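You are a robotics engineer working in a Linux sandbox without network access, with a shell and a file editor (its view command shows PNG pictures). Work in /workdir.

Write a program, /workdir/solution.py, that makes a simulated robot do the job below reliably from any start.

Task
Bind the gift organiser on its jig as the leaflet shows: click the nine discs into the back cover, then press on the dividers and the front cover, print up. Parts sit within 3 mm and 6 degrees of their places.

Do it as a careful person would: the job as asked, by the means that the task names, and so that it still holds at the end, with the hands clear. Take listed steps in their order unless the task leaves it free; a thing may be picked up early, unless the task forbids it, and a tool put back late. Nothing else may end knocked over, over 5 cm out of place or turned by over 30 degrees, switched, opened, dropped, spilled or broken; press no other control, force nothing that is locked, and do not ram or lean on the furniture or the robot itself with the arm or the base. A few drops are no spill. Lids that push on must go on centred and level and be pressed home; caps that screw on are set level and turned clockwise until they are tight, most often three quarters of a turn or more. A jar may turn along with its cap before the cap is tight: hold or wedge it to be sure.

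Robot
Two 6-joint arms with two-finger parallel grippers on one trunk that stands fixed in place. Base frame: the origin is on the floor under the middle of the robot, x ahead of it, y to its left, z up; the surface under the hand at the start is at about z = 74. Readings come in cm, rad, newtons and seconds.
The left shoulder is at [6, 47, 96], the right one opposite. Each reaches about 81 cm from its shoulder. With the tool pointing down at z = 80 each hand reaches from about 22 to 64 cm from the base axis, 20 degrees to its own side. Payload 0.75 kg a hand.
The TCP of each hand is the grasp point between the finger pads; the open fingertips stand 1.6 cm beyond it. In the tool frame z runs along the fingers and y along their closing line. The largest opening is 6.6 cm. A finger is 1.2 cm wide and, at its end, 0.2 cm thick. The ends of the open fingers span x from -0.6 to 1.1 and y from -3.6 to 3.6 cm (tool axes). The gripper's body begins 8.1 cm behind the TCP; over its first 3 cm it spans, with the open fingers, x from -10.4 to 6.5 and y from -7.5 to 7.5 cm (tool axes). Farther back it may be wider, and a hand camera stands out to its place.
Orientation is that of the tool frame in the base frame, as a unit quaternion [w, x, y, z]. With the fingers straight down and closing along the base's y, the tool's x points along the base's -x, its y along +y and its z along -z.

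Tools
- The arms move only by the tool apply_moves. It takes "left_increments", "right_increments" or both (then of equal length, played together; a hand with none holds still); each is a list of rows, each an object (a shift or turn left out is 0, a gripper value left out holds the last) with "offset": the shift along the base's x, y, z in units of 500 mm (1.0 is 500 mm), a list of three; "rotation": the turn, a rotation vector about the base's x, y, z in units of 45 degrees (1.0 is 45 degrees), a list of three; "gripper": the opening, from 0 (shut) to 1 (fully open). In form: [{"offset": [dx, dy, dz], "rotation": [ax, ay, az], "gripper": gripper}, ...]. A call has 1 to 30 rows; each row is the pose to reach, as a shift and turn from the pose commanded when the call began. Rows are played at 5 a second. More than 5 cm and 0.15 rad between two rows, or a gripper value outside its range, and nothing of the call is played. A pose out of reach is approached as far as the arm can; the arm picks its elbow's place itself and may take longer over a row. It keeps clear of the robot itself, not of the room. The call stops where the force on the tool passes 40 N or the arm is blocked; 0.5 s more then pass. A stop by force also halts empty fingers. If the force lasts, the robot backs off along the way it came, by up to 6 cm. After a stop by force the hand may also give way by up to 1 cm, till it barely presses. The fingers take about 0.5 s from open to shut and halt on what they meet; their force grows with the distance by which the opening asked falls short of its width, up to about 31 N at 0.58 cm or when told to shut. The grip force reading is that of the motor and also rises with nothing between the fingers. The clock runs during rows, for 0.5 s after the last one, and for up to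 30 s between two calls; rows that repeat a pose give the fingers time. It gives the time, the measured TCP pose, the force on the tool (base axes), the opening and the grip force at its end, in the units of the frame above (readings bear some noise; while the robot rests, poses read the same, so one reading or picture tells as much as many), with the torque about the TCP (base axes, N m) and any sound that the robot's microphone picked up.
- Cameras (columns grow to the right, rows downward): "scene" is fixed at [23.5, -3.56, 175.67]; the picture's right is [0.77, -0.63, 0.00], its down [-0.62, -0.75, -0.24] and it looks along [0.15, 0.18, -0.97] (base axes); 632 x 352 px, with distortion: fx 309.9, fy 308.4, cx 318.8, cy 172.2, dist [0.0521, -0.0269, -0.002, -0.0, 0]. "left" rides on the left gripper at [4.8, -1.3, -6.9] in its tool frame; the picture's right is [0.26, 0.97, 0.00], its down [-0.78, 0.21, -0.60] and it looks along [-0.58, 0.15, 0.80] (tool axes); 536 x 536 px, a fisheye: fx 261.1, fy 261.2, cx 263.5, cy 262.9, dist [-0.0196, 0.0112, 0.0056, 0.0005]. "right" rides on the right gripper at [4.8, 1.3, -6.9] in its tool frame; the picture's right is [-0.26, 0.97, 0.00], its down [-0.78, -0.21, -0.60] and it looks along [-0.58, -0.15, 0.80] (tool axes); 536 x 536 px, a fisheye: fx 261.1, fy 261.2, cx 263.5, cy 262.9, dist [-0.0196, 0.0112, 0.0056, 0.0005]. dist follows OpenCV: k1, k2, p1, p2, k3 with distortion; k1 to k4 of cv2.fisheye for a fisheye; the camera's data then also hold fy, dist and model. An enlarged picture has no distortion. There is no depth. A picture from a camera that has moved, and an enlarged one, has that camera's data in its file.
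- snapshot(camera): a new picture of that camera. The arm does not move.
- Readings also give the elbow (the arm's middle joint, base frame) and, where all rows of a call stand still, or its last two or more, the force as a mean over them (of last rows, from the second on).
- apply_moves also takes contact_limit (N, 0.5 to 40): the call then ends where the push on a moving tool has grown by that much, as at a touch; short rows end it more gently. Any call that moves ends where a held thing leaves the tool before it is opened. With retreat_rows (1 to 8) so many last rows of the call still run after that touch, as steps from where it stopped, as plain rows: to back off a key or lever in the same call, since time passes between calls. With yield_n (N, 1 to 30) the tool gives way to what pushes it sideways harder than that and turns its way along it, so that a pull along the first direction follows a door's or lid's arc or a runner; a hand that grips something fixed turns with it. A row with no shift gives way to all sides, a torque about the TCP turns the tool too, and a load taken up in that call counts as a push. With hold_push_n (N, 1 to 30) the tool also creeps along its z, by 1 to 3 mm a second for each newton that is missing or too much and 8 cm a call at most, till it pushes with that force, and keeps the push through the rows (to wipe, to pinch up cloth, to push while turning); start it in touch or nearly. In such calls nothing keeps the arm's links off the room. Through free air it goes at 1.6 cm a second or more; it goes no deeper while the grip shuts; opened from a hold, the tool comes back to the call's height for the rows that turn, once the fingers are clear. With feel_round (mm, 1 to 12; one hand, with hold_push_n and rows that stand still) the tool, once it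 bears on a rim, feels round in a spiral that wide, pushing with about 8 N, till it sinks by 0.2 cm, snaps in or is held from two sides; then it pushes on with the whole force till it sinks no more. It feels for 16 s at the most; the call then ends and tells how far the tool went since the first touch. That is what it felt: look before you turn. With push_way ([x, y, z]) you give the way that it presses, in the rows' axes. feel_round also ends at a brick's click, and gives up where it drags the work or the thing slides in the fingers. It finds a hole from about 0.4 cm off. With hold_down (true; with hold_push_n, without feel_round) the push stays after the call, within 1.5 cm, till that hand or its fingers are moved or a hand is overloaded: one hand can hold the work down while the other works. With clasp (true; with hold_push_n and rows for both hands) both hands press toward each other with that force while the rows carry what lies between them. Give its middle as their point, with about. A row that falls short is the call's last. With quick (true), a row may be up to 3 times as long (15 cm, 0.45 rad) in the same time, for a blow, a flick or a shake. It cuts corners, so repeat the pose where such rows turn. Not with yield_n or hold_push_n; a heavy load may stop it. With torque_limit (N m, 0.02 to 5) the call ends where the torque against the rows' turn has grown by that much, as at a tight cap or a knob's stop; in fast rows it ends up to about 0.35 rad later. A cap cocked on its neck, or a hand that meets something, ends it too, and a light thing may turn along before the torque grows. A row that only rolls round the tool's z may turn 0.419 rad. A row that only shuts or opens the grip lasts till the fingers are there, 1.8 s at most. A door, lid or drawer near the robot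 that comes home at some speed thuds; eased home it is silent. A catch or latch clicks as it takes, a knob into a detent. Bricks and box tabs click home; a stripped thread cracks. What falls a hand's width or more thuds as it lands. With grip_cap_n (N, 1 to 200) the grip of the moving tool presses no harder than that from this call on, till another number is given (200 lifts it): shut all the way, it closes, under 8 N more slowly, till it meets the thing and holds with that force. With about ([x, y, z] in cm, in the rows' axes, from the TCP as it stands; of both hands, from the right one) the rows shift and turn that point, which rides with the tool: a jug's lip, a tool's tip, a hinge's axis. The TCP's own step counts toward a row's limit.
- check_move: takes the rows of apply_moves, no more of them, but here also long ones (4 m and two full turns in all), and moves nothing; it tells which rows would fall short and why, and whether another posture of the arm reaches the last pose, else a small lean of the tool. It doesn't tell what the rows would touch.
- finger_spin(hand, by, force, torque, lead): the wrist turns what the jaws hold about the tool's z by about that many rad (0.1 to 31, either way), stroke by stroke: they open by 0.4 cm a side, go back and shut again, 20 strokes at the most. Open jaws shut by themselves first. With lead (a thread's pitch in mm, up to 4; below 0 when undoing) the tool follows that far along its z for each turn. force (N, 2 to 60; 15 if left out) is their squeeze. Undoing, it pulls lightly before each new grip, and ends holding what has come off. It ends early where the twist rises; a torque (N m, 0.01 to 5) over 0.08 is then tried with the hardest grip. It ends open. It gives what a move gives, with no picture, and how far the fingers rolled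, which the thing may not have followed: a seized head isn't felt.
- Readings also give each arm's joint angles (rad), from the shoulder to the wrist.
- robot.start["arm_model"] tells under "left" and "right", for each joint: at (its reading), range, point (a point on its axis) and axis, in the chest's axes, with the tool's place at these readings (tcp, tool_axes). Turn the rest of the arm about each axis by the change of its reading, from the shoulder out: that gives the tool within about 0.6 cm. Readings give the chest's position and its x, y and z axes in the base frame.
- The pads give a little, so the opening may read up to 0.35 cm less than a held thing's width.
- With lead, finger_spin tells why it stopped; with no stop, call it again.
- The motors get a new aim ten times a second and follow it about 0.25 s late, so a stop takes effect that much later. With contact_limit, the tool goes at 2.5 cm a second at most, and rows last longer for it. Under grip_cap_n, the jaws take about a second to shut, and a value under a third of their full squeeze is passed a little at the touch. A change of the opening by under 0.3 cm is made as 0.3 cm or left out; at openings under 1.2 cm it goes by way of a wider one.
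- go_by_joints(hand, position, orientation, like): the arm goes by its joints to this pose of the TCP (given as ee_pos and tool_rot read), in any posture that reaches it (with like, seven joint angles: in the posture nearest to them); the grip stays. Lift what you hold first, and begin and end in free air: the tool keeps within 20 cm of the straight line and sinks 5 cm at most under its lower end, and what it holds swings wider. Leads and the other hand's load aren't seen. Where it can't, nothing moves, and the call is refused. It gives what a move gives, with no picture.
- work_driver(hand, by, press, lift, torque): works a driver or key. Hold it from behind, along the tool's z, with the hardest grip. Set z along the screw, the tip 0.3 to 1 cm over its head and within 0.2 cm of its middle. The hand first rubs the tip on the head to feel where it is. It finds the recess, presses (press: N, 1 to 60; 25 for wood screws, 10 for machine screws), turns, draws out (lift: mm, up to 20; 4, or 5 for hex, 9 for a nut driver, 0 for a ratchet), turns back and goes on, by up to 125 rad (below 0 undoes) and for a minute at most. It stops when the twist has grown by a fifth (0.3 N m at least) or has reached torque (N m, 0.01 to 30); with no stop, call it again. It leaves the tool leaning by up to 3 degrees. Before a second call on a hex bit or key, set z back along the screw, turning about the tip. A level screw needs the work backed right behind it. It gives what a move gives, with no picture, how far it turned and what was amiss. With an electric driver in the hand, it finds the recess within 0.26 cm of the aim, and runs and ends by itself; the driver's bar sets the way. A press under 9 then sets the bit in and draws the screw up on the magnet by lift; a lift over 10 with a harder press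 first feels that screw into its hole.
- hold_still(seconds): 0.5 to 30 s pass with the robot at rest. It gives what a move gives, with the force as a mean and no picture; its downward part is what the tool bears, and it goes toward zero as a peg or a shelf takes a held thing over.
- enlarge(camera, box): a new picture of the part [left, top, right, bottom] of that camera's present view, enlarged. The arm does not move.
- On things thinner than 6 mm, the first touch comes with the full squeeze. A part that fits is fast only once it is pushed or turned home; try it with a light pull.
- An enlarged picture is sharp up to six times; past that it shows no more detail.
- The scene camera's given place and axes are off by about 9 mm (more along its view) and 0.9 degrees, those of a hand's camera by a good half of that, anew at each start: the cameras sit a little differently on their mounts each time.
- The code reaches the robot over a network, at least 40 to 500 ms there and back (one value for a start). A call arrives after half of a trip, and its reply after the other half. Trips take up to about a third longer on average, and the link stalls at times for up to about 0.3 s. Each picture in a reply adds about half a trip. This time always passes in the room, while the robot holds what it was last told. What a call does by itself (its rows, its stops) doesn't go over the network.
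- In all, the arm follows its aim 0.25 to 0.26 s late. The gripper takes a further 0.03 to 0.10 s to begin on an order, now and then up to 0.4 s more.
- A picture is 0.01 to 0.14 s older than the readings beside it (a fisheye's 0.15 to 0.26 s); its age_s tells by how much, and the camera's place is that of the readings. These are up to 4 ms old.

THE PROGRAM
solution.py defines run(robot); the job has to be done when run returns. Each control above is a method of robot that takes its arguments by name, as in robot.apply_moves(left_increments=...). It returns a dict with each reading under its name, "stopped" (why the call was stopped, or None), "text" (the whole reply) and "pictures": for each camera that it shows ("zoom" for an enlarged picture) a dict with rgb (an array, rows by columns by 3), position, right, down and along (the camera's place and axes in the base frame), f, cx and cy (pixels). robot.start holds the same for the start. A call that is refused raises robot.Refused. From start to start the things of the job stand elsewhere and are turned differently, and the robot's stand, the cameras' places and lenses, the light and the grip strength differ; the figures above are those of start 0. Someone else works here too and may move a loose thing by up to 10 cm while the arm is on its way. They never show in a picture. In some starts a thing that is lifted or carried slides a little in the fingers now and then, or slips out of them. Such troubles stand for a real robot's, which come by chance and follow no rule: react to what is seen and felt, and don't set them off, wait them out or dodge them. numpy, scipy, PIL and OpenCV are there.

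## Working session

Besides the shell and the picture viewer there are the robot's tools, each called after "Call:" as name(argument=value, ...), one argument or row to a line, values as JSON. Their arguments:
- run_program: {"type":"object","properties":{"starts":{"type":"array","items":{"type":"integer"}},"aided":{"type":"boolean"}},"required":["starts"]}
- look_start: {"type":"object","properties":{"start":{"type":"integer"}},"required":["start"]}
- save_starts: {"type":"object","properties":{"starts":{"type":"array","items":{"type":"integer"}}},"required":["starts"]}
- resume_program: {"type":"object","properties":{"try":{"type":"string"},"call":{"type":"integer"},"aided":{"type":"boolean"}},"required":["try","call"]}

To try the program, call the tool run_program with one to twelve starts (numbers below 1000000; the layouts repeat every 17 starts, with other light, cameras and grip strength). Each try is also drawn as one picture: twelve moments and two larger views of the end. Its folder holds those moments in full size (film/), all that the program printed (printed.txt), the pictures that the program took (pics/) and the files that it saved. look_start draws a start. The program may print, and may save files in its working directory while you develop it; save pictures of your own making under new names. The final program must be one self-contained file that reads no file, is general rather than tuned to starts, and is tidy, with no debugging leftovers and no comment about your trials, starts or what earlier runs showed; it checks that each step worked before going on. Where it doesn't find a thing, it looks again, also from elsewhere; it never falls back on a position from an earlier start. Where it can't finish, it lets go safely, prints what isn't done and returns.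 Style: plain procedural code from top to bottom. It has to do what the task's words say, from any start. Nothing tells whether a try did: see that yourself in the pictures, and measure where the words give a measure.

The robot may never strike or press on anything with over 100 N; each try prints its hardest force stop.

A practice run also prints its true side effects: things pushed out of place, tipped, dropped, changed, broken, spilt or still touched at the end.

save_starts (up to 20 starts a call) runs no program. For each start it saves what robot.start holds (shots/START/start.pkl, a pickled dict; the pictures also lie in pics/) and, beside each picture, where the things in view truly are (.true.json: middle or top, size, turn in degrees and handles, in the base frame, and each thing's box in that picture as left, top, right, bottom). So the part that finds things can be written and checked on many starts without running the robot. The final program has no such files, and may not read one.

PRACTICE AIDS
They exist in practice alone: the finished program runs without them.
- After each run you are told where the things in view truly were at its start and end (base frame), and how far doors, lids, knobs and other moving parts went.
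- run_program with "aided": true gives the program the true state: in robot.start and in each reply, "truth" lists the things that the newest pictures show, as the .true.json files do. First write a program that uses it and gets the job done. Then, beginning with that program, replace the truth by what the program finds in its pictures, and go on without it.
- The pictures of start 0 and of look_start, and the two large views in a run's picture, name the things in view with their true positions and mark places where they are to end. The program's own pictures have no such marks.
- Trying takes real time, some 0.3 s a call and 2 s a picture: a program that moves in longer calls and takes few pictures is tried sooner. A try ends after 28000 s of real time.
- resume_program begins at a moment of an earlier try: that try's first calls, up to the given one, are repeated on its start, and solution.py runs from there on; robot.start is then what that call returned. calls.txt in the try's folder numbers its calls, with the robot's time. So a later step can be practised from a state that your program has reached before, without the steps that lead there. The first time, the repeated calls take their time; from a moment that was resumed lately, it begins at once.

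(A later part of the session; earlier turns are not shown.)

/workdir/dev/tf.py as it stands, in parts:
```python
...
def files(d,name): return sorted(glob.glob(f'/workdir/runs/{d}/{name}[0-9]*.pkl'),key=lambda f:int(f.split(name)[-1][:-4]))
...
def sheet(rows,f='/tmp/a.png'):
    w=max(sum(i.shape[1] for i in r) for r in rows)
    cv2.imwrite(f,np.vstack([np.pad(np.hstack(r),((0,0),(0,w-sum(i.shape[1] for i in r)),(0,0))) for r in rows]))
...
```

```bash
cd /workdir/dev; cat mot.py devlog.py main.py res.py fallen.py e30.py tf.py
```

```text
# ---------------------------------------------------------------- moving the arms

HANDS = ('left', 'right')
DOWN = np.diag([-1.0, 1.0, -1.0])
JOINTS = [0, 1, 3, 4, 5, 6]
SLACK = np.array([0.001, 0.017, 0.005, 0.001, 0.002, 0.0015])
CREEP_TIME = 20
state = {}


def tool(hand):
    """The tool's pose as the arm reads it."""
    return tool_frame(state['reply'], hand)


def joints(hand):
    return np.array(state['reply'][hand + '_joint angles'])[JOINTS]


def push(hand):
    """The upward force on the tool."""
    return state['reply'][hand + '_contact_force'][2]


def opening(hand):
    return state['reply'][hand + '_width']


def jacobian(hand):
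    arm = state['robot'].start['arm_model'][hand]
    T, points, axes = np.eye(4), [], []
    for j, angle in zip(JOINTS, joints(hand)):
        point, axis = np.array(arm['point'][j]), np.array(arm['axis'][j])
        points.append(carry(T, point))
        axes.append(T[:3, :3] @ axis)
        T = T @ frame(point, turn(axis * (angle - arm['at'][j]))) @ frame(-point)
    return np.vstack([np.cross(axes, carry(T, arm['tcp']) - np.array(points)).T, np.array(axes).T])


def gap(T, goal):
    """The shift and turn that lead from T to goal."""
    return np.r_[goal[:3, 3] - T[:3, 3], turn_of(goal[:3, :3] @ T[:3, :3].T)]


def play(hand, steps, grip=None, **options):
    """Play rows of shift (cm) and turn (rad), and keep count of how far each joint trails its command."""
    rows = [{'offset': (s[:3] / 50).tolist(), 'rotation': (s[3:] / (np.pi / 4)).tolist()} for s in np.array(steps, float)]
    if grip is not None:
        for row, width in zip(rows, np.atleast_1d(grip)):
            row['gripper'] = float(np.clip(width / 6.6, 0, 1))
    before, J = joints(hand), jacobian(hand)
    reply = state['robot'].apply_moves(**{hand + '_increments': rows}, **options)
    idle = HANDS[hand == 'left']
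    state['trail'][idle] *= np.exp((state['reply']['clock'] - reply['clock']) / CREEP_TIME)
    state['reply'] = reply
    state['snaps'] += 'snap' in reply['text']
    moved = joints(hand) - before
    early, late = np.linalg.solve(J, steps[-1]), np.linalg.solve(jacobian(hand), steps[-1])
    trail = np.where(np.abs(moved) > 0.006, np.sign(moved) * SLACK, state['trail'][hand] + (early + late) / 2 - moved)
    turned_back = (early * late < 0) & (np.abs(late - early) > 4 * SLACK)
    way_back = np.sign(late) * late ** 2 / np.maximum(2 * np.abs(late - early), 1e-6)
    state['trail'][hand] = np.clip(np.where(turned_back, np.sign(early) * SLACK + way_back, trail), -SLACK, SLACK)
    if reply['stopped']:
        state['trail'][hand] = np.zeros(6)
    LOG(hand, steps, grip, options, reply, (early + late) / 2, moved)  #D
    return reply


def shift(hand, step, pace=3.5, rest=0, lead=np.zeros(6), **options):
    """One straight move by a shift and turn, eased at both ends; lead is added from the first row on."""
    step = np.r_[step, np.zeros(6 - len(step))]
    n = int(max(1, np.ceil(np.linalg.norm(step[:3]) / pace), np.ceil(np.linalg.norm(step[3:]) / 0.11)))
    if n + rest > 29:
        shift(hand, step / 2, pace, 0, lead, **options)
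        return shift(hand, step / 2, pace, rest, **options)
    t = np.arange(0 if lead.any() else 1, n + 1) / n
    t -= 0.25 * np.sin(2 * np.pi * t) / (2 * np.pi)
    return play(hand, lead + np.outer(np.r_[t, np.ones(rest)], step), **options)


def loosen(hand, turns):
    """The extra command that the joints need to come loose from their friction for these turns."""
    return jacobian(hand) @ np.where(turns != 0, np.sign(turns) * SLACK - state['trail'][hand], 0)


def go(hand, goal, rest=1, **options):
    """Move straight to a pose. Joints that are nearly right stay as they are."""
    step = gap(tool(hand), goal)
    J = jacobian(hand)
    turns = np.linalg.solve(J, step)
    turns[np.abs(turns) * np.maximum(np.linalg.norm(J[:3], axis=0), 10) < 0.08] = 0
    return shift(hand, J @ turns, rest=rest, lead=loosen(hand, turns), **options)


def trim(hand, goal, within, tries=6):
    """Bring the fingertips sideways to a pose with the wrist, whose joints move most finely.

    within: the distances allowed along the tool's x and y."""
    for n in range(tries + 1):
        across = tool(hand)[:3, :2]
        miss = gap(tool(hand), goal)[:3] @ across
        if (np.abs(miss) < within).all() or n == tries:
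            return (np.abs(miss) < within).all()
        if np.linalg.norm(miss) > 0.45:
            go(hand, goal, rest=2)
        else:
            turns = np.zeros(6)
            turns[3:5] = 0.8 * np.linalg.solve(across.T @ jacobian(hand)[:3, 3:5], miss)
            turns[np.abs(turns) < 0.0008] = 0
            shift(hand, jacobian(hand) @ turns + loosen(hand, turns), rest=2)


def height_over(hand, goal):
    return tool(hand)[2, 3] - goal[2, 3]


def come_down(hand, goal, heights):
    """Descend toward a pose by stages, each of which puts right what the last one missed. It never turns back up."""
    for height in heights:
        if height_over(hand, goal) > height + 0.2:
            go(hand, above(goal, height), rest=2, pace=1.2)


def sink(hand, goal, height):
    """Descend a last short way, with the wrist alone keeping the fingertips over the pose."""
    miss, J = gap(tool(hand), above(goal, height)), jacobian(hand)
    turns = np.linalg.solve(J, [0, 0, min(miss[2], -0.1), 0, 0, 0])
    turns[3:5] += 0.8 * np.linalg.solve(J[:2, 3:5], np.clip(miss[:2], -0.4, 0.4))
    shift(hand, J @ turns, pace=0.3, rest=2, lead=loosen(hand, turns))


def lean_on(hand, force, step):
    """Push down till something clicks or the force is reached. Returns how far the command then lies too deep."""
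    snaps, aim = state['snaps'], tool(hand)[2, 3]
    for _ in range(14):
        if state['snaps'] > snaps or push(hand) > force:
            break
        if shift(hand, [0, 0, -step], pace=0.25, rest=2)['stopped']:
            return 0
        aim -= step
    return tool(hand)[2, 3] - aim


def set_grip(hand, width):
    play(hand, np.zeros((2, 6)), grip=width)


# ---------------------------------------------------------------- looking

def look(hand):
    """A picture from a hand's camera, and the transform from the world to that camera's true axes."""
    pic = state['robot'].snapshot(camera=hand)['pictures'][hand]
    read = camera_frame(pic) @ state['nominal'][hand]
    return pic, state['mount'][hand] @ inv(frame(read[:3, 3], state['skew'][hand] @ read[:3, :3]))


def as_read(hand, T):
    """What the arm has to read for the tool to be truly at T."""
    return frame(T[:3, 3], state['skew'][hand].T @ T[:3, :3])


def truly(hand):
    T = tool(hand)
    return frame(T[:3, 3], state['skew'][hand] @ T[:3, :3])


def above(T, height):
    return frame([0, 0, height]) @ T


def begin(robot):
    state.update(robot=robot, reply=robot.start, snaps=0, trail={h: np.zeros(6) for h in HANDS},
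                 skew={h: np.eye(3) for h in HANDS}, nominal={}, mount={}, clear={h: 0 for h in HANDS},
                 full=list(range(9)), seated=[], bound=[], sorter=None, slots={}, offset=np.zeros(3),
                 watched=np.eye(4))

import pickle
np.set_printoptions(precision=2, suppress=True, linewidth=170)
LOGF=open('log.txt','w'); NCALL=[0]
def P(*a): print(*a,file=LOGF,flush=True)
CALLS=[]
def LOG(hand,steps,grip,options,r,asked,moved):
    CALLS.append((hand,asked,moved,r[hand+'_contact_force']))
    extra=[l for l in r['text'].split('\n') if not l.startswith(('clock','left','right','chest','truth'))]
    P('  ',r['clock'],hand[0],np.array(steps[-1])[:3],len(steps),'' if grip is None else 'g%.1f'%np.atleast_1d(grip)[-1],options or '','p',np.array(r[hand+'_ee_pos']),'F',r[hand+'_contact_force'],'w',r[hand+'_width'],r[hand+'_gripper_force'],' | '.join(extra)[:300])
def vec(T): return np.r_[np.degrees(turn_of(T)),T[:3,3]]
SAVED={}
def save(name,obj):
    n=SAVED[name]=SAVED.get(name,-1)+1
    strip=lambda o: {k:v for k,v in o.items() if k!='float'} if isinstance(o,dict) else o
    pickle.dump(tuple(map(strip,obj)) if isinstance(obj,tuple) else obj,open('%s%d.pkl'%(name,n),'wb'))
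def save_state(name='state'): save(name,{k:v for k,v in state.items() if k not in('robot','reply')})
def truth(pat,r=None):
    r=r or state['robot'].snapshot(camera='scene')
    return [t for t in r.get('truth',[]) if any(p in t['name'] for p in pat.split('|'))]
def ptruth(pat,r=None):
    if "truth" not in state["robot"].start: return
    for t in truth(pat,r): P('   T',t['name'],t.get('centre'),t.get('yaw'),t.get('tilt'),t.get('foot_top_z'))
def zoom_at(cam,pic,C,p,half):
    u,v=pixels(pic,carry(C,p)); return state['robot'].enlarge(camera=cam,box=[int(u-half),int(v-half),int(u+half),int(v+half)])


# ---------------------------------------------------------------- the job

PARK = frame([32, -38, 110], DOWN)


def prepare():
    """Take the right hand out of the way, and learn its camera and how its fingers feel when empty."""
    go('right', frame(np.r_[tool('right')[:2, 3], PARK[2, 3] - 4], DOWN), grip=6.6)
    for place in ([0, 0, 0], [5, -8, -6], [0, 12, 0]):
        go('right', frame(place) @ PARK)
        if calibrate('right') > 0.8:
            break
    set_grip('right', 0)
    state['idle'] = state['reply']['right_gripper_force']
    set_grip('right', 6.6)


def work():
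    """Do the job step by step. Returns what isn't done, or None."""
    prepare()
    if not find_jig():
        return 'the jig was not found; nothing is bound'
    if not find_holder():
        return 'the disc holder was not found; nothing is bound'
    if not bind_discs():
        return 'only %d of the nine discs clicked in; no sheet is bound' % len(state['seated'])
    for name in ORDER:
        if not bind_sheet(name):
            return 'these sheets are not bound: ' + ', '.join(ORDER[len(state['bound']):])
        state['bound'].append(name)
    return None


def clear_hands():
    """Set down a disc that is still held, and lift the left hand clear of the work."""
    if holds_disc():
        go('left', above(tool('left'), 4))
        touch_down(frame([0, -8, 1.5]), 0)
        lean_on('left', 7, 0.3)
        set_grip('left', 2.2)
    T = tool('left')
    go('left', frame(np.r_[T[:2, 3], max(T[2, 3], 100)], T[:3, :3]))
    set_grip('left', 6.6)


def run(robot):
    begin(robot)
    try:
        undone = work()
    except robot.Refused as refusal:
        undone = 'a move was refused (%s) with %d discs and %d sheets bound' % (refusal, len(state['seated']), len(state['bound']))
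    clear_hands()
    print('Not done: ' + undone if undone else 'Done: nine discs, five dividers and the front cover clicked home.')
def restore(robot,path):
    begin(robot); s=pickle.load(open(path,'rb')); state.update(s)
    robot.start['arm_model']=pickle.load(open('/workdir/shots/8/start.pkl','rb'))['arm_model']
    state['reply']=robot.hold_still(seconds=0.5)


# ---------------------------------------------------------------- finding a sheet that has slipped from the fingers

SURVEYS = [WATCHES[0], frame([1.5, 0, 36], rz(-8) @ rx(-18) @ UPRIGHT), frame([-13, -2, 26], rz(14) @ rx(-26) @ UPRIGHT)]


def covers(name, points, margin=0):
    """Which of these points in a sheet's plane lie on it."""
    half, width = sheet_size(name)
    x, y = points[:, 0], points[:, 1]
    on_tab = (np.abs(x - tab_start(name) - 2.3) < 2.3 + margin) & (name != 'floral')
    return (np.abs(x) < half + margin) & (y < margin) & (y > -width - on_tab - margin)


def sheet_maps(pic, name):
    """For each pixel: how like this divider it looks (-1 to 1), and how deep in the sorter another sheet stands there."""
    shades = np.log(cv2.GaussianBlur(np.asarray(pic['rgb'], np.float32), (0, 0), 0.8) + 8) - state['light']

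    def likeness(name):
        apart = shades - np.log(np.array(TINTS[name][-1]) + 8)
        return np.exp(-(apart.var(2) / 0.12 ** 2 + apart.mean(2) ** 2 / 0.6 ** 2))

    own = likeness(name)
    rival, depth = np.full(own.shape, 0.2), np.full(own.shape, 99.0)
    face = lattice(span(12.5, 0.05), span(10, 0.05) - 9.5, [0])
    for slot, other in sorted(state['slots'].items(), reverse=True):
        uv = pixels(pic, carry(pic['eye'] @ in_slot(state['sorter'], slot), face[covers(other, face)]))
        u, v = np.clip(uv.round().astype(int), 0, len(depth) - 1).T
        depth[v, u], rival[v, u] = slot * SLOT_PITCH, 0.2 + likeness(other)[v, u]
    return np.dstack([cv2.GaussianBlur((own - rival) / (own + rival), (0, 0), 1), depth]).astype(np.float32)


def coverage(views, name, turns, places):
    """For poses of a sheet in the sorter's frame: how much of its colour it would cover in the views, less all else."""
    points = lattice(span(13, 1.0), np.r_[np.arange(-20.25, -15, 0.5), np.arange(-14.5, 1, 1.0)], [0])
    points = points[covers(name, points, 1.2)]
    area = np.where(points[:, 1] < -15, 0.5, 1.0)
    on = covers(name, points)
    where = np.einsum('sij,nj->sni', turns, points) + places[:, None]
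    total = 0
    for pic, maps in views:
        C = pic['eye'] @ state['sorter']
        uv = pixels(pic, carry(C, where))
        like, depth = np.moveaxis(cv2.remap(maps, uv.astype(np.float32), None, cv2.INTER_NEAREST), -1, 0)
        rays = eye_of(C) - where
        size = np.maximum(np.einsum('sni,si->sn', rays, turns[:, :, 2]), 0) / np.linalg.norm(rays, axis=2) ** 3 * 45 ** 2
        shown = in_view(pic, uv) & (-where[..., 2] < depth)
        total += (np.where(on, like, -0.5 * np.maximum(like, 0)) * shown * size * area).sum(1)
    return total / len(views)


def search_fallen(views, name, slot):
    """The pose in which a sheet best matches its colour in the views: the best of many tries breed the next ones."""
    rng = np.random.default_rng(0)
    pivot = np.array([0, -14, 0])
    sigma = np.r_[np.radians([14, 5, 9]), 3, 3, 4]
    middle = pivot + [0, -3, -slot * SLOT_PITCH]
    moves = rng.normal(size=(3000, 6)) * sigma
    for n in range(12):
        turns = turn(moves[:, :3])
        scores = coverage(views, name, turns, middle + moves[:, 3:] - turns @ pivot) - 0.3 * ((moves / sigma) ** 2).sum(1)
        best = moves[np.argsort(-scores)[:40]]
        a, b, c = best[rng.integers(len(best), size=(3, 500))]
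        moves = np.vstack([best, a + 0.6 * (b - c) + rng.normal(size=a.shape) * sigma * 0.25 * 0.75 ** n])
    return state['sorter'] @ frame(middle + best[0, 3:], turn(best[0, :3])) @ frame(-pivot), scores.max()

SLIP=[None]
def slip():
    r=SLIP[0]; SLIP[0]=None
    return {} if r is None else dict(grip=[0]*r+[0.45])

def quick_lay(name):
    grip=grip_on(name)
    hover = as_read('right', for_right(inclined(7)) @ grip)
    go('right', frame([hover[0, 3], state['jig'][1, 3] - 22, tool('right')[2, 3] - 1], hover[:3, :3]), rest=0)
    go('right', hover, rest=2)
    S=see_held(name, inclined(7), [4, 4, 4, 0.8, 0.8, 0.8])
    if S is None: S=inclined(7)
    G=frame([0,-0.5,0])@inclined(stack()+0.6)
    go('right', for_right(G) @ inv(for_right(S)) @ tool('right'), rest=1, pace=1.5)
    let_down(name,G); set_grip('right',6.6); go('right', frame([0, -1.5, 0.5]) @ tool('right'))
    withdraw(); state['bound'].append(name)

def run(robot):
    begin(robot); prepare(); find_jig()
    rng=np.random.default_rng(int(robot.start['pictures']['scene']['rgb'].astype(int).sum()))
    k=int(rng.choice(6,p=[.25,.2,.2,.15,.1,.1])); row=int(rng.integers(0,5))
    for name in ORDER[:k]:
        assert any(find_sorter() and take_sheet(name,a) for a in range(3))
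        quick_lay(name)
    name=ORDER[k]
    SLIP[0]=row
    find_sorter(); take_sheet(name,0)
    print('subject',name,'row',row)
    go('right',above(tool('right'),4),grip=6.6)
    for t in truth(name): print(t)
    slot=next(k for k,n in state['slots'].items() if n==name)
    mid=carry(for_right(in_slot(state['sorter'],slot)),(0,0,0))
    rs=[]
    for dy in (10,0,-10):
        go('right',frame(mid+[-17,dy,32],rz(-dy*2)@ry(-8)@DOWN),rest=2)
        pic,C=look('right'); pic['eye']=C@for_right(np.eye(4)); rs.append(pic)
    go('right',frame(mid+[-20,-18,32],DOWN))
    ls=[]
    for w in (WATCHES[0],frame([1.5,0,36],rz(-8)@rx(-18)@UPRIGHT),frame([-13,-2,26],rz(14)@rx(-26)@UPRIGHT)):
        WATCHES[0]=w
        pic=watch(); ls.append(pic)
    save('fall',(name,{k:v for k,v in state.items() if k not in('robot','reply')},truth(name),[{k:v for k,v in p.items() if k!='float'} for p in ls+rs if p]))
import sys,time
src=''.join(open(f).read() for f in ['vis.py','vis2.py','mot.py','discs.py','sheets.py','fallen.py'])
exec(src)
import pickle,glob
np.set_printoptions(precision=2,suppress=True,linewidth=170)
def P(*a): pass
def save(*a): pass
def vec(T): return np.r_[np.degrees(turn_of(T)),T[:3,3]]
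def ld(f): return pickle.load(open(f,'rb'))
def files(d,name): return sorted(glob.glob(f'/workdir/runs/{d}/{name}[0-9]*.pkl'),key=lambda f:int(f.split(name)[-1][:-4]))
def light_of(d):
    zoom,eye,sorter=ld(f'/workdir/runs/{d}/names0.pkl')
    strip = lattice(span(10.5, 0.2), [-17.72], [0.35])
    return np.mean([np.median(np.log(colours(zoom, pixels(zoom, carry(eye @ in_slot(sorter, k), strip)))[:, :3] + 8), 0) - np.log(np.array(TINTS[n])+8).mean(0) for k, n in enumerate(ORDER)], 0)
def draw(views,name,S,box=(130,130,400,400),k=1.5):
    out=[]
    for pic,m in views:
        im=cv2.resize(np.ascontiguousarray(pic['rgb'][...,::-1]),None,fx=k,fy=k,interpolation=cv2.INTER_CUBIC)
        for p in pixels(pic,carry(pic['eye']@S,face_outline(name,0.8)[:,:3])): cv2.circle(im,tuple(int(round(x)) for x in (p+.5)*k-.5),1,(0,255,0),-1)
        mm=cv2.cvtColor(cv2.resize(np.uint8(127+127*m[...,0]),None,fx=k,fy=k),cv2.COLOR_GRAY2BGR)
        b=[int(x*k) for x in box]
        out+=[im[b[1]:b[3],b[0]:b[2]],mm[b[1]:b[3],b[0]:b[2]]]
    return out
def sheet(rows,f='/tmp/a.png'):
    w=max(sum(i.shape[1] for i in r) for r in rows)
    cv2.imwrite(f,np.vstack([np.pad(np.hstack(r),((0,0),(0,w-sum(i.shape[1] for i in r)),(0,0))) for r in rows]))
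if __name__=='__main__':
    rows=[]
    for d,name,slot,sn in (('042_start189','pink',4,11),('042_start192','pink',4,11)):
        state.update(ld(f'/workdir/runs/{d}/state{sn}.pkl')); state['light']=light_of(d); del state['slots'][slot]
        pic=ld(files(d,'sheet')[-1])[0]
        t=time.time(); views=[(pic,sheet_maps(pic,name))]
        S,sc=search_fallen(views,name,slot); print(d,sc,vec(inv(in_slot(state['sorter'],slot))@S),carry(state['jig']@S,[0,-9.5,0]),time.time()-t)
        rows+=draw(views,name,S)
    rows=[rows]
    name,st,tr,ps=ld('/workdir/runs/044_start2/fall0.pkl'); state.update(st); state['light']=light_of('044_start2'); del state['slots'][3]
    t=time.time(); views=[(p,sheet_maps(p,name)) for p in ps[:3]]
    S,sc=search_fallen(views,name,3); print(sc,vec(inv(in_slot(state['sorter'],3))@S),time.time()-t)
    rows.append(draw(views,name,S)[2:])
    r=[]
    for d in ('042_start187','042_start195'):
      r=[]
      for sn,name,slot in ((10,'yellow',0),(12,'purple',1),(13,'blue',2)):
        state.update(ld(f'/workdir/runs/{d}/state{sn}.pkl')); state['light']=light_of(d); del state['slots'][slot]
        pic=[x[0] for x in map(ld,files(d,'sheet')) if x[3]==name][0]
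        views=[(pic,sheet_maps(pic,name))]
        S,sc=search_fallen(views,name,slot); print(d,sc,vec(inv(in_slot(state['sorter'],slot))@S))
        r+=draw(views,name,S,k=1)
      rows.append(r)
    sheet(rows)
```

```bash
cd /workdir/dev; cat discs.py
```

```text
# ---------------------------------------------------------------- finding the jig and the holder

UPRIGHT = rz(-90) @ DOWN
LOOKOUTS = [(42, 20, 102), (42, 34, 102), (50, 26, 100), (34, 26, 102)]


def calibrate(hand):
    """Learn from its open fingers where a hand's camera sits. Tells how clearly they showed at best."""
    pic = state['robot'].snapshot(camera=hand)['pictures'][hand]
    nominal = state['nominal'].setdefault(hand, inv(camera_frame(pic)) @ tool(hand))
    mount, clear = fit_fingers(pic, nominal, opening(hand))
    P('mount', hand, vec(inv(nominal) @ mount), clear)  #D
    if clear >= state['clear'][hand]:
        state['mount'][hand], state['clear'][hand] = mount, clear
    return state['clear'][hand]


def eye_of(C):
    return inv(C)[:3, 3]


def see_jig(reach=0.6, yaws=(0,)):
    """Measure the jig with the left camera. Its axes tell how the hand is truly turned.

    Returns the picture, or None where the jig didn't show clearly."""
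    pic, C = look('left')
    J = state['jig']

    def model(T):
        return jig_outline(eye_of(C @ T), state['seated'], not state['bound'])

    shifts = lattice(span(reach, 0.2), span(reach, 0.2), span(0.5, 0.5))
    found = [best_shift(pic, C @ J @ frame(axes=rz(a)), model(J), shifts) + (a,) for a in yaws]
    step, _, yaw = max(found, key=lambda f: f[1])
    T, on = fit_outline([(pic, C)], model, J, [2, 2, 3, 2, 2, 2], [5, 3, 2, 2], start=J @ frame(axes=rz(yaw)) @ frame(step))
    P('jig', vec(T), on.mean(), on.sum())  #D
    save('jig', (pic, C @ T, list(state['seated']), on, state['mount']['left']))  #D
    if on.mean() < (0.22 if holds_disc() else 0.5):
        return None
    E, p = T[:3, :3].T, tool('left')[:3, 3]
    state['skew']['left'] = E @ state['skew']['left']
    state['jig'] = frame(p + E @ (T[:3, 3] - p))
    P('    =>', state['jig'][:3, 3], 'skew', np.degrees(turn_of(state['skew']['left'])))  #D
    return pic


def find_jig():
    for place in LOOKOUTS:
        go('left', frame(place, UPRIGHT))
        calibrate('left')
        J, match = search_table(*look('left'), JIG_PATTERN, 76.6, 0)
        if match > 0.35:
            go('left', frame(J[:3, 3] + [0, -3, 13], UPRIGHT))
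            clear = calibrate('left')
            J, match = search_table(*look('left'), JIG_PATTERN, 76.6, 0)
            state['jig'] = frame(J[:3, 3])
            P('search', vec(J), match)  #D
            if clear > 0.6 and see_jig(1.2, span(8, 2)) and see_jig():
                return True
    return False


def see_holder(reach):
    """Measure the holder with the left camera. Tells whether it showed within reach of where it was."""
    pic, C = look('left')
    H = frame(np.r_[state['holder'][:2, 3], state['jig'][2, 3] - 0.97], state['holder'][:3, :3])

    def model(T):
        return holder_outline(eye_of(C @ T), state['full'])

    shifts = lattice(span(reach, 0.15), span(reach, 0.15), [0])
    found = [best_shift(pic, C @ H @ frame(axes=rz(a)), model(H), shifts) + (a,) for a in span(4, 2)]
    step, _, yaw = max(found, key=lambda f: f[1])
    start = H @ frame(axes=rz(yaw)) @ frame(step)
    outline = model(start)
    T, on = fit_outline([(pic, C)], outline, H, [0.7, 0.7, 4, 2, 2, 0.3], [6, 4, 3, 2], start=start)
    points = outline[:, :3]
    shown = in_view(pic, pixels(pic, carry(C @ T, points)))
    rim = shown & ((np.abs(points[:, 0]) > 9.9) | (np.abs(points[:, 1]) > 7.9))
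    P('holder', vec(T), on[0, shown].mean(), on[0, rim].mean(), shown.mean())  #D
    save('holder', (pic, C @ T, list(state['full']), on))  #D
    if shown.mean() < 0.2 or on[0, shown].mean() < 0.4 or on[0, rim].sum() < 0.35 * rim.sum():
        return False
    state['holder'] = frame(T[:3, 3], rz(np.degrees(turn_of(T)[2])))
    return True


def find_holder():
    for place in LOOKOUTS[1:] + LOOKOUTS[:1]:
        go('left', as_read('left', frame(place, UPRIGHT)))
        H, match = search_table(*look('left'), HOLDER_PATTERN, 75.6, state['jig'][1, 3] + 9)
        P('search', vec(H), match)  #D
        if match > 0.35:
            state['holder'] = H
            go('left', as_read('left', H @ frame([0, 0, 14], UPRIGHT)))
            if see_holder(2.1):
                return True
    return False


# ---------------------------------------------------------------- the discs

GRASP = frame([0, -0.15, 1.8], UPRIGHT)
SHOULDER = np.array([6, 47])


def leaning(place, least=0):
    """A place in the jig's frame, as a pose for the left hand. At far places it leans, which keeps the elbow bent."""
    place = carry(state['jig'], place)
    return frame(place, rx(-np.clip(3.5 * (np.linalg.norm(place[:2] - SHOULDER) - 54), least, 30)))


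def holds_disc():
    return 0.35 < opening('left') < 0.85


def take_disc():
    """Lift the next disc out of the holder. Tells whether the hand then holds it."""
    def goal():
        return as_read('left', state['holder'] @ frame(SEATS[seat]) @ GRASP)

    seat = state['full'][0]
    go('left', above(goal(), 5), grip=2.2)
    seen = see_holder(0.9)
    if seen:
        come_down('left', goal(), (3.2, 1.9))
        seen = see_holder(0.3)
    if not seen:
        shift('left', [0, 0, 6])
        find_holder()
        return False
    trim('left', above(goal(), height_over('left', goal())), (0.2, 0.2))
    come_down('left', goal(), (0.7, 0))
    trim('left', above(goal(), height_over('left', goal())), (0.15, 0.1))
    P('grasp', vec(inv(goal()) @ tool('left')))  #D
    set_grip('left', 0)
    for height, pace in ((2.5, 0.8), (6, 3.5)):
        if not holds_disc():
            set_grip('left', 2.2)
        go('left', above(goal(), height), pace=pace, rest=0)
    state['full'].remove(seat)
    if not holds_disc():
        state['full'].append(seat)
    return holds_disc()


def held_disc(pic):
    """Where the disc is between the fingers, in the tool's axes."""
    mount, guess = state['mount']['left'], inv(GRASP)

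    def model(T):
        outline = disc_outline(np.zeros(3), eye_of(mount @ T), -RADIUS, 0.07)
        return outline[(outline[:, 1] > 0.9) | ((outline[:, 1] < 0) & (np.abs(outline[:, 6]) < 0.6))]

    step, _ = best_shift(pic, mount @ guess, model(guess), lattice(span(0.1, 0.05), span(0.8, 0.1), span(0.8, 0.2)))
    T, on = fit_outline([(pic, mount)], model, guess, [0.1, 0.3, 0.3, 0.05, 0.4, 0.3], [4, 3, 2], start=guess @ frame(step))
    P('held', vec(inv(guess) @ T), on.mean())  #D
    save('held', (pic, mount @ T, on))  #D
    return frame(T[:3, 3], guess[:3, :3])


def hover_disc(k):
    """Bring the held disc right over pocket k. Returns what the arm has to read with it seated, or None."""
    goal = as_read('left', leaning(POCKETS[k]) @ GRASP)
    go('left', above(goal, 5))
    come_down('left', goal, (3.6, 2.7))
    for _ in range(4):
        pic = holds_disc() and (see_jig() or see_jig(1.2, span(4, 2)))
        if not pic:
            return None
        goal = as_read('left', leaning(POCKETS[k]) @ inv(held_disc(pic)))
        P('hover', gap(goal, tool('left'))[:3])  #D
        if (np.abs(gap(tool('left'), goal)[:3]) < (0.1, 0.25, 1.85)).all():
            break
        come_down('left', goal, (1.6,))
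        trim('left', above(goal, height_over('left', goal)), (0.12, 0.04))
    return goal


def seat_disc(k):
    """Lower the held disc into pocket k and press till it clicks. A disc that misses is lifted and tried again."""
    snaps = state['snaps']
    for _ in range(7):
        goal = hover_disc(k)
        if not holds_disc():
            return False
        if goal is None:
            find_jig_again()
            continue
        sink('left', goal, 1.0)
        sink('left', goal, 0.4)
        P('at', gap(goal, tool('left'))[:3])  #D
        surplus = 0
        for force in (10, 33):
            if state['snaps'] == snaps and (push('left') <= 10 or height_over('left', goal) < 0.6):
                surplus += lean_on('left', force, 0.35)
        if state['snaps'] == snaps and height_over('left', goal) >= 0.6:
            go('left', above(goal, 4), pace=0.8, rest=0)
            continue
        shift('left', [0, 0, surplus + 0.3], pace=0.6, rest=1)
        P('end', gap(goal, tool('left'))[:3])  #D
        set_grip('left', 1.9)
        go('left', above(goal, 2.5), pace=0.8, rest=0)
        go('left', above(goal, 5), rest=0)
        if state['snaps'] == snaps:
            press_at(frame(POCKETS[k] + [0, 0, RADIUS]))
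        return state['snaps'] > snaps
    return False


def find_jig_again():
    """Measure the jig afresh from over its middle."""
    go('left', above(tool('left'), 5))
    go('left', as_read('left', state['jig'] @ frame([0, -3, 13], UPRIGHT)))
    see_jig(1.2, span(8, 2))


def touch_down(T, width, lean=0):
    """Bring the left fingertips, opened by width, to just over a point in the jig's frame."""
    touch = as_read('left', leaning(T[:3, 3], lean) @ frame([0, 0, 1.85], T[:3, :3] @ UPRIGHT))
    go('left', above(touch, 6), grip=width)
    come_down('left', touch, (2.5, 0.7))


def press_at(T):
    """Press on a point in the jig's frame with the shut left fingers till something clicks."""
    touch_down(T, 0)
    shift('left', [0, 0, lean_on('left', 33, 0.45) + 6], pace=2)


def bind_discs():
    """Click a disc into each pocket. Tells whether all nine are in."""
    for _ in range(18):
        k = len(state['seated'])
        if k == len(POCKETS) or not state['full']:
            break
        P('=== DISC', k, state['reply']['clock'])  #D
        save_state()  #D
        if take_disc():
            if seat_disc(k):
                state['seated'].append(k)
            elif holds_disc():
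                break
    return len(state['seated']) == len(POCKETS)
```

```bash
cd /workdir/dev; cat st2.py; python3 st2.py 042 | head -90 | cut -c1-170
```

```text
import sys,glob,re
import numpy as np
np.set_printoptions(precision=2,suppress=True,linewidth=200)
def nums(s): return np.array([float(x) for x in re.findall(r'-?\d+\.?\d*(?:e-?\d+)?',s)])
for d in sorted(glob.glob('/workdir/runs/%s_start*'%sys.argv[1])):
    t=open(d+'/log.txt').read(); out=[]
    for part in t.split('===== ')[0].split('=== DISC ')[1:]:
        h=[nums(l)[4:6] for l in part.split('\n') if l.startswith('held')]
        if h: out.append('%.1f,%.1f'%tuple(h[0])+('>%.1f,%.1f'%tuple(h[-1]) if np.abs(h[0]-h[-1]).max()>.25 else ''))
        else: out.append('--')
    o2=[]
    for part in t.split('===== ')[1:]:
        if '\nlifted' not in part: continue
        seg=part.split('\nlifted')[1].split('\nlaid')[0]
        r=[nums(l.split('[')[2]) for l in seg.split('\n') if l.startswith('sheet')]
        for i,x in enumerate(r):
            if (i and (np.abs(x[:3]).max()>1.5 or np.abs(x[3:]).max()>.4)) or np.abs(x[:3]).max()>3 or np.abs(x[3:]).max()>1.5: o2.append('%s%d %s'%(part[:2],i,x))
    print(d.split('_')[-1][5:].rjust(3),' '.join(out),*o2,sep='\n      ')
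187
      -0.1,-0.0 -0.2,-0.1 -0.1,-0.1 -0.1,-0.2 -0.1,-0.1 0.1,-0.1 -0.2,-0.1 -0.0,-0.0>0.0,-0.5 -0.2,0.1
188
      -0.1,-0.0 -0.1,0.1 -0.3,-0.0 -0.1,0.1 -0.1,0.0 0.1,-0.0 0.0,-0.1 0.0,0.1 -0.1,0.1
189
      -0.0,-0.2 -0.1,0.1 -0.0,0.1 -0.1,-0.2 -0.0,-0.1 -0.1,0.0 0.0,-0.2 -0.1,0.1 -0.1,0.2
      pi1 [ 2.13  0.44  0.23 -0.02 -0.45  0.02]
      pi5 [ 2.36  0.22  0.13 -0.01 -0.45 -0.  ]
      pi7 [ 2.31  0.54  0.18 -0.02 -0.41  0.06]
190
      -0.1,-0.2 -0.1,0.0 -0.2,-0.1 -0.3,-0.1 -0.2,-0.0 -0.1,0.3 -0.1,0.2 -0.1,-0.0 -0.1,-0.1
      fl3 [-0.04  0.07  1.6   0.1   0.4   0.  ]
191
      -0.0,-0.0 -0.0,0.0 -0.1,-0.0 -0.1,0.0 -0.1,0.0 -0.0,-0.0 -0.1,-0.0 -0.1,-0.0 0.1,-0.0
192
      0.0,-0.3 -0.0,-0.1 -0.1,0.1 -0.1,-0.1 -0.1,0.0 -0.2,0.2 -0.2,-0.0 -0.0,0.1 0.1,0.1
193
      -0.0,0.0 -0.2,-0.1 -0.2,-0.2 -0.1,0.1 -0.0,-0.2 -0.2,-0.2 -0.1,0.2 -0.1,-0.1 -0.1,-0.4
      gr0 [-2.05 -2.32  1.53 -0.83  2.4  -0.21]
194
      0.0,-0.2 -0.0,-0.1 -0.1,-0.1 -0.1,0.0 -0.2,-0.2 0.0,-0.2 -0.1,0.0 -0.0,-0.1 -0.1,-0.0
      gr0 [-2.75 -0.32  4.31  0.17 -0.1   0.03]
      pi0 [-2.32  0.4   3.63 -0.14  0.06  0.29]
195
      -0.2,0.1 -0.1,0.1 -0.1,0.2 -0.1,-0.2 -0.1,0.0 -0.1,0.0 -0.1,-0.0 -0.1,0.1 0.0,-0.0
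196
      -0.1,0.1 -0.2,-0.0 -0.0,-0.0 0.0,-0.1 -0.1,0.0 -0.1,0.1 -0.1,-0.0 -0.1,0.0 -0.2,0.2
      gr0 [-8.2   0.18  9.92 -2.1   2.68 -0.45]
      gr2 [ 1.05  0.5   6.14 -0.12  0.13  0.07]
      gr3 [1.31 0.77 0.3  0.12 0.4  0.47]
      gr4 [ 2.23  0.23  6.02 -0.21  0.01 -0.18]
      gr6 [ 0.4   0.37  5.83 -0.2   0.15 -0.1 ]
      gr7 [-1.64  0.63 -0.47  0.16 -0.1   0.23]
      gr8 [ 2.17  0.21  6.22 -0.15  0.29 -0.19]
      gr9 [-1.81  0.15 -0.04  0.14 -0.11  0.18]
      gr10 [ 2.31  0.06  6.21 -0.18  0.29 -0.2 ]
      gr11 [1.28 0.73 0.45 0.13 0.39 0.44]
      gr12 [ 2.31  0.06  6.24 -0.17 -0.01 -0.2 ]
      gr14 [ 2.2   0.14  6.57 -0.12  0.24 -0.2 ]
      gr15 [-1.82 -0.07  0.16  0.12 -0.14  0.16]
      gr16 [ 2.33  0.01  6.36 -0.16 -0.02 -0.2 ]
      gr18 [ 0.67  0.56  6.91 -0.04  0.23 -0.02]
      gr19 [1.23 0.78 0.3  0.14 0.39 0.41]
      gr20 [ 2.22  0.19  6.18 -0.16  0.   -0.19]
      gr22 [ 1.01  0.39  6.01 -0.19  0.51  0.08]
      gr24 [ 0.47  0.43  5.7  -0.2   0.17 -0.08]
      gr26 [ 2.26  0.11  6.85 -0.06  0.21 -0.18]
      gr27 [-1.8   0.14 -0.04  0.14 -0.13  0.16]
      gr28 [ 2.3   0.15  6.14 -0.18 -0.01 -0.19]
      gr29 [1.29 0.69 0.49 0.12 0.39 0.44]
      gr30 [ 2.34  0.04  6.3  -0.17  0.29 -0.19]
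      gr31 [1.41 0.61 0.55 0.12 0.35 0.43]
      gr32 [ 2.37  0.03  6.51 -0.12  0.27 -0.17]
      gr33 [-1.73  0.17 -0.04  0.13 -0.12  0.19]
      gr34 [ 2.33  0.13  6.17 -0.18  0.28 -0.19]
      gr35 [-1.67  0.33 -0.21  0.15 -0.1   0.23]
      gr36 [ 2.32  0.1   6.22 -0.16  0.29 -0.19]
197
      -0.1,-0.2 -0.2,-0.5 0.0,-0.1 -0.0,-0.2 -0.1,-0.2 -0.2,-0.0 -0.1,-0.1 -0.1,-0.1 -0.0,-0.4
      pu0 [-0.09 -0.32  4.88  0.81  0.78 -0.54]
198
      -0.1,0.1 -0.0,-0.2 0.1,-0.1 -0.2,0.1 -0.1,-0.0 -0.1,0.1 -0.1,0.0 -0.0,0.0 -0.1,0.2
      pi0 [-3.16  1.36 -0.3  -0.05  0.12 -0.28]
      fl4 [-0.02 -0.02  1.02 -0.02  0.55  0.02]
```

```bash
cd /workdir/dev; cat > t.py <<'E'
from tf import *
rows=[]
for d in ('042_start187','042_start195'):
    r=[]
    for name in ('yellow','blue','floral'):
        pic=[x[0] for x in map(ld,files(d,'sheet')) if x[3]==name and abs(x[2][2,1])>0.97]
        pic=pic[-1]
        r.append(cv2.resize(np.ascontiguousarray(pic['rgb'][130:400,130:400,::-1]),None,fx=1.7,fy=1.7,interpolation=cv2.INTER_CUBIC))
    rows.append(r)
sheet(rows)
E
python3 t.py
```

```text
(no output)
```

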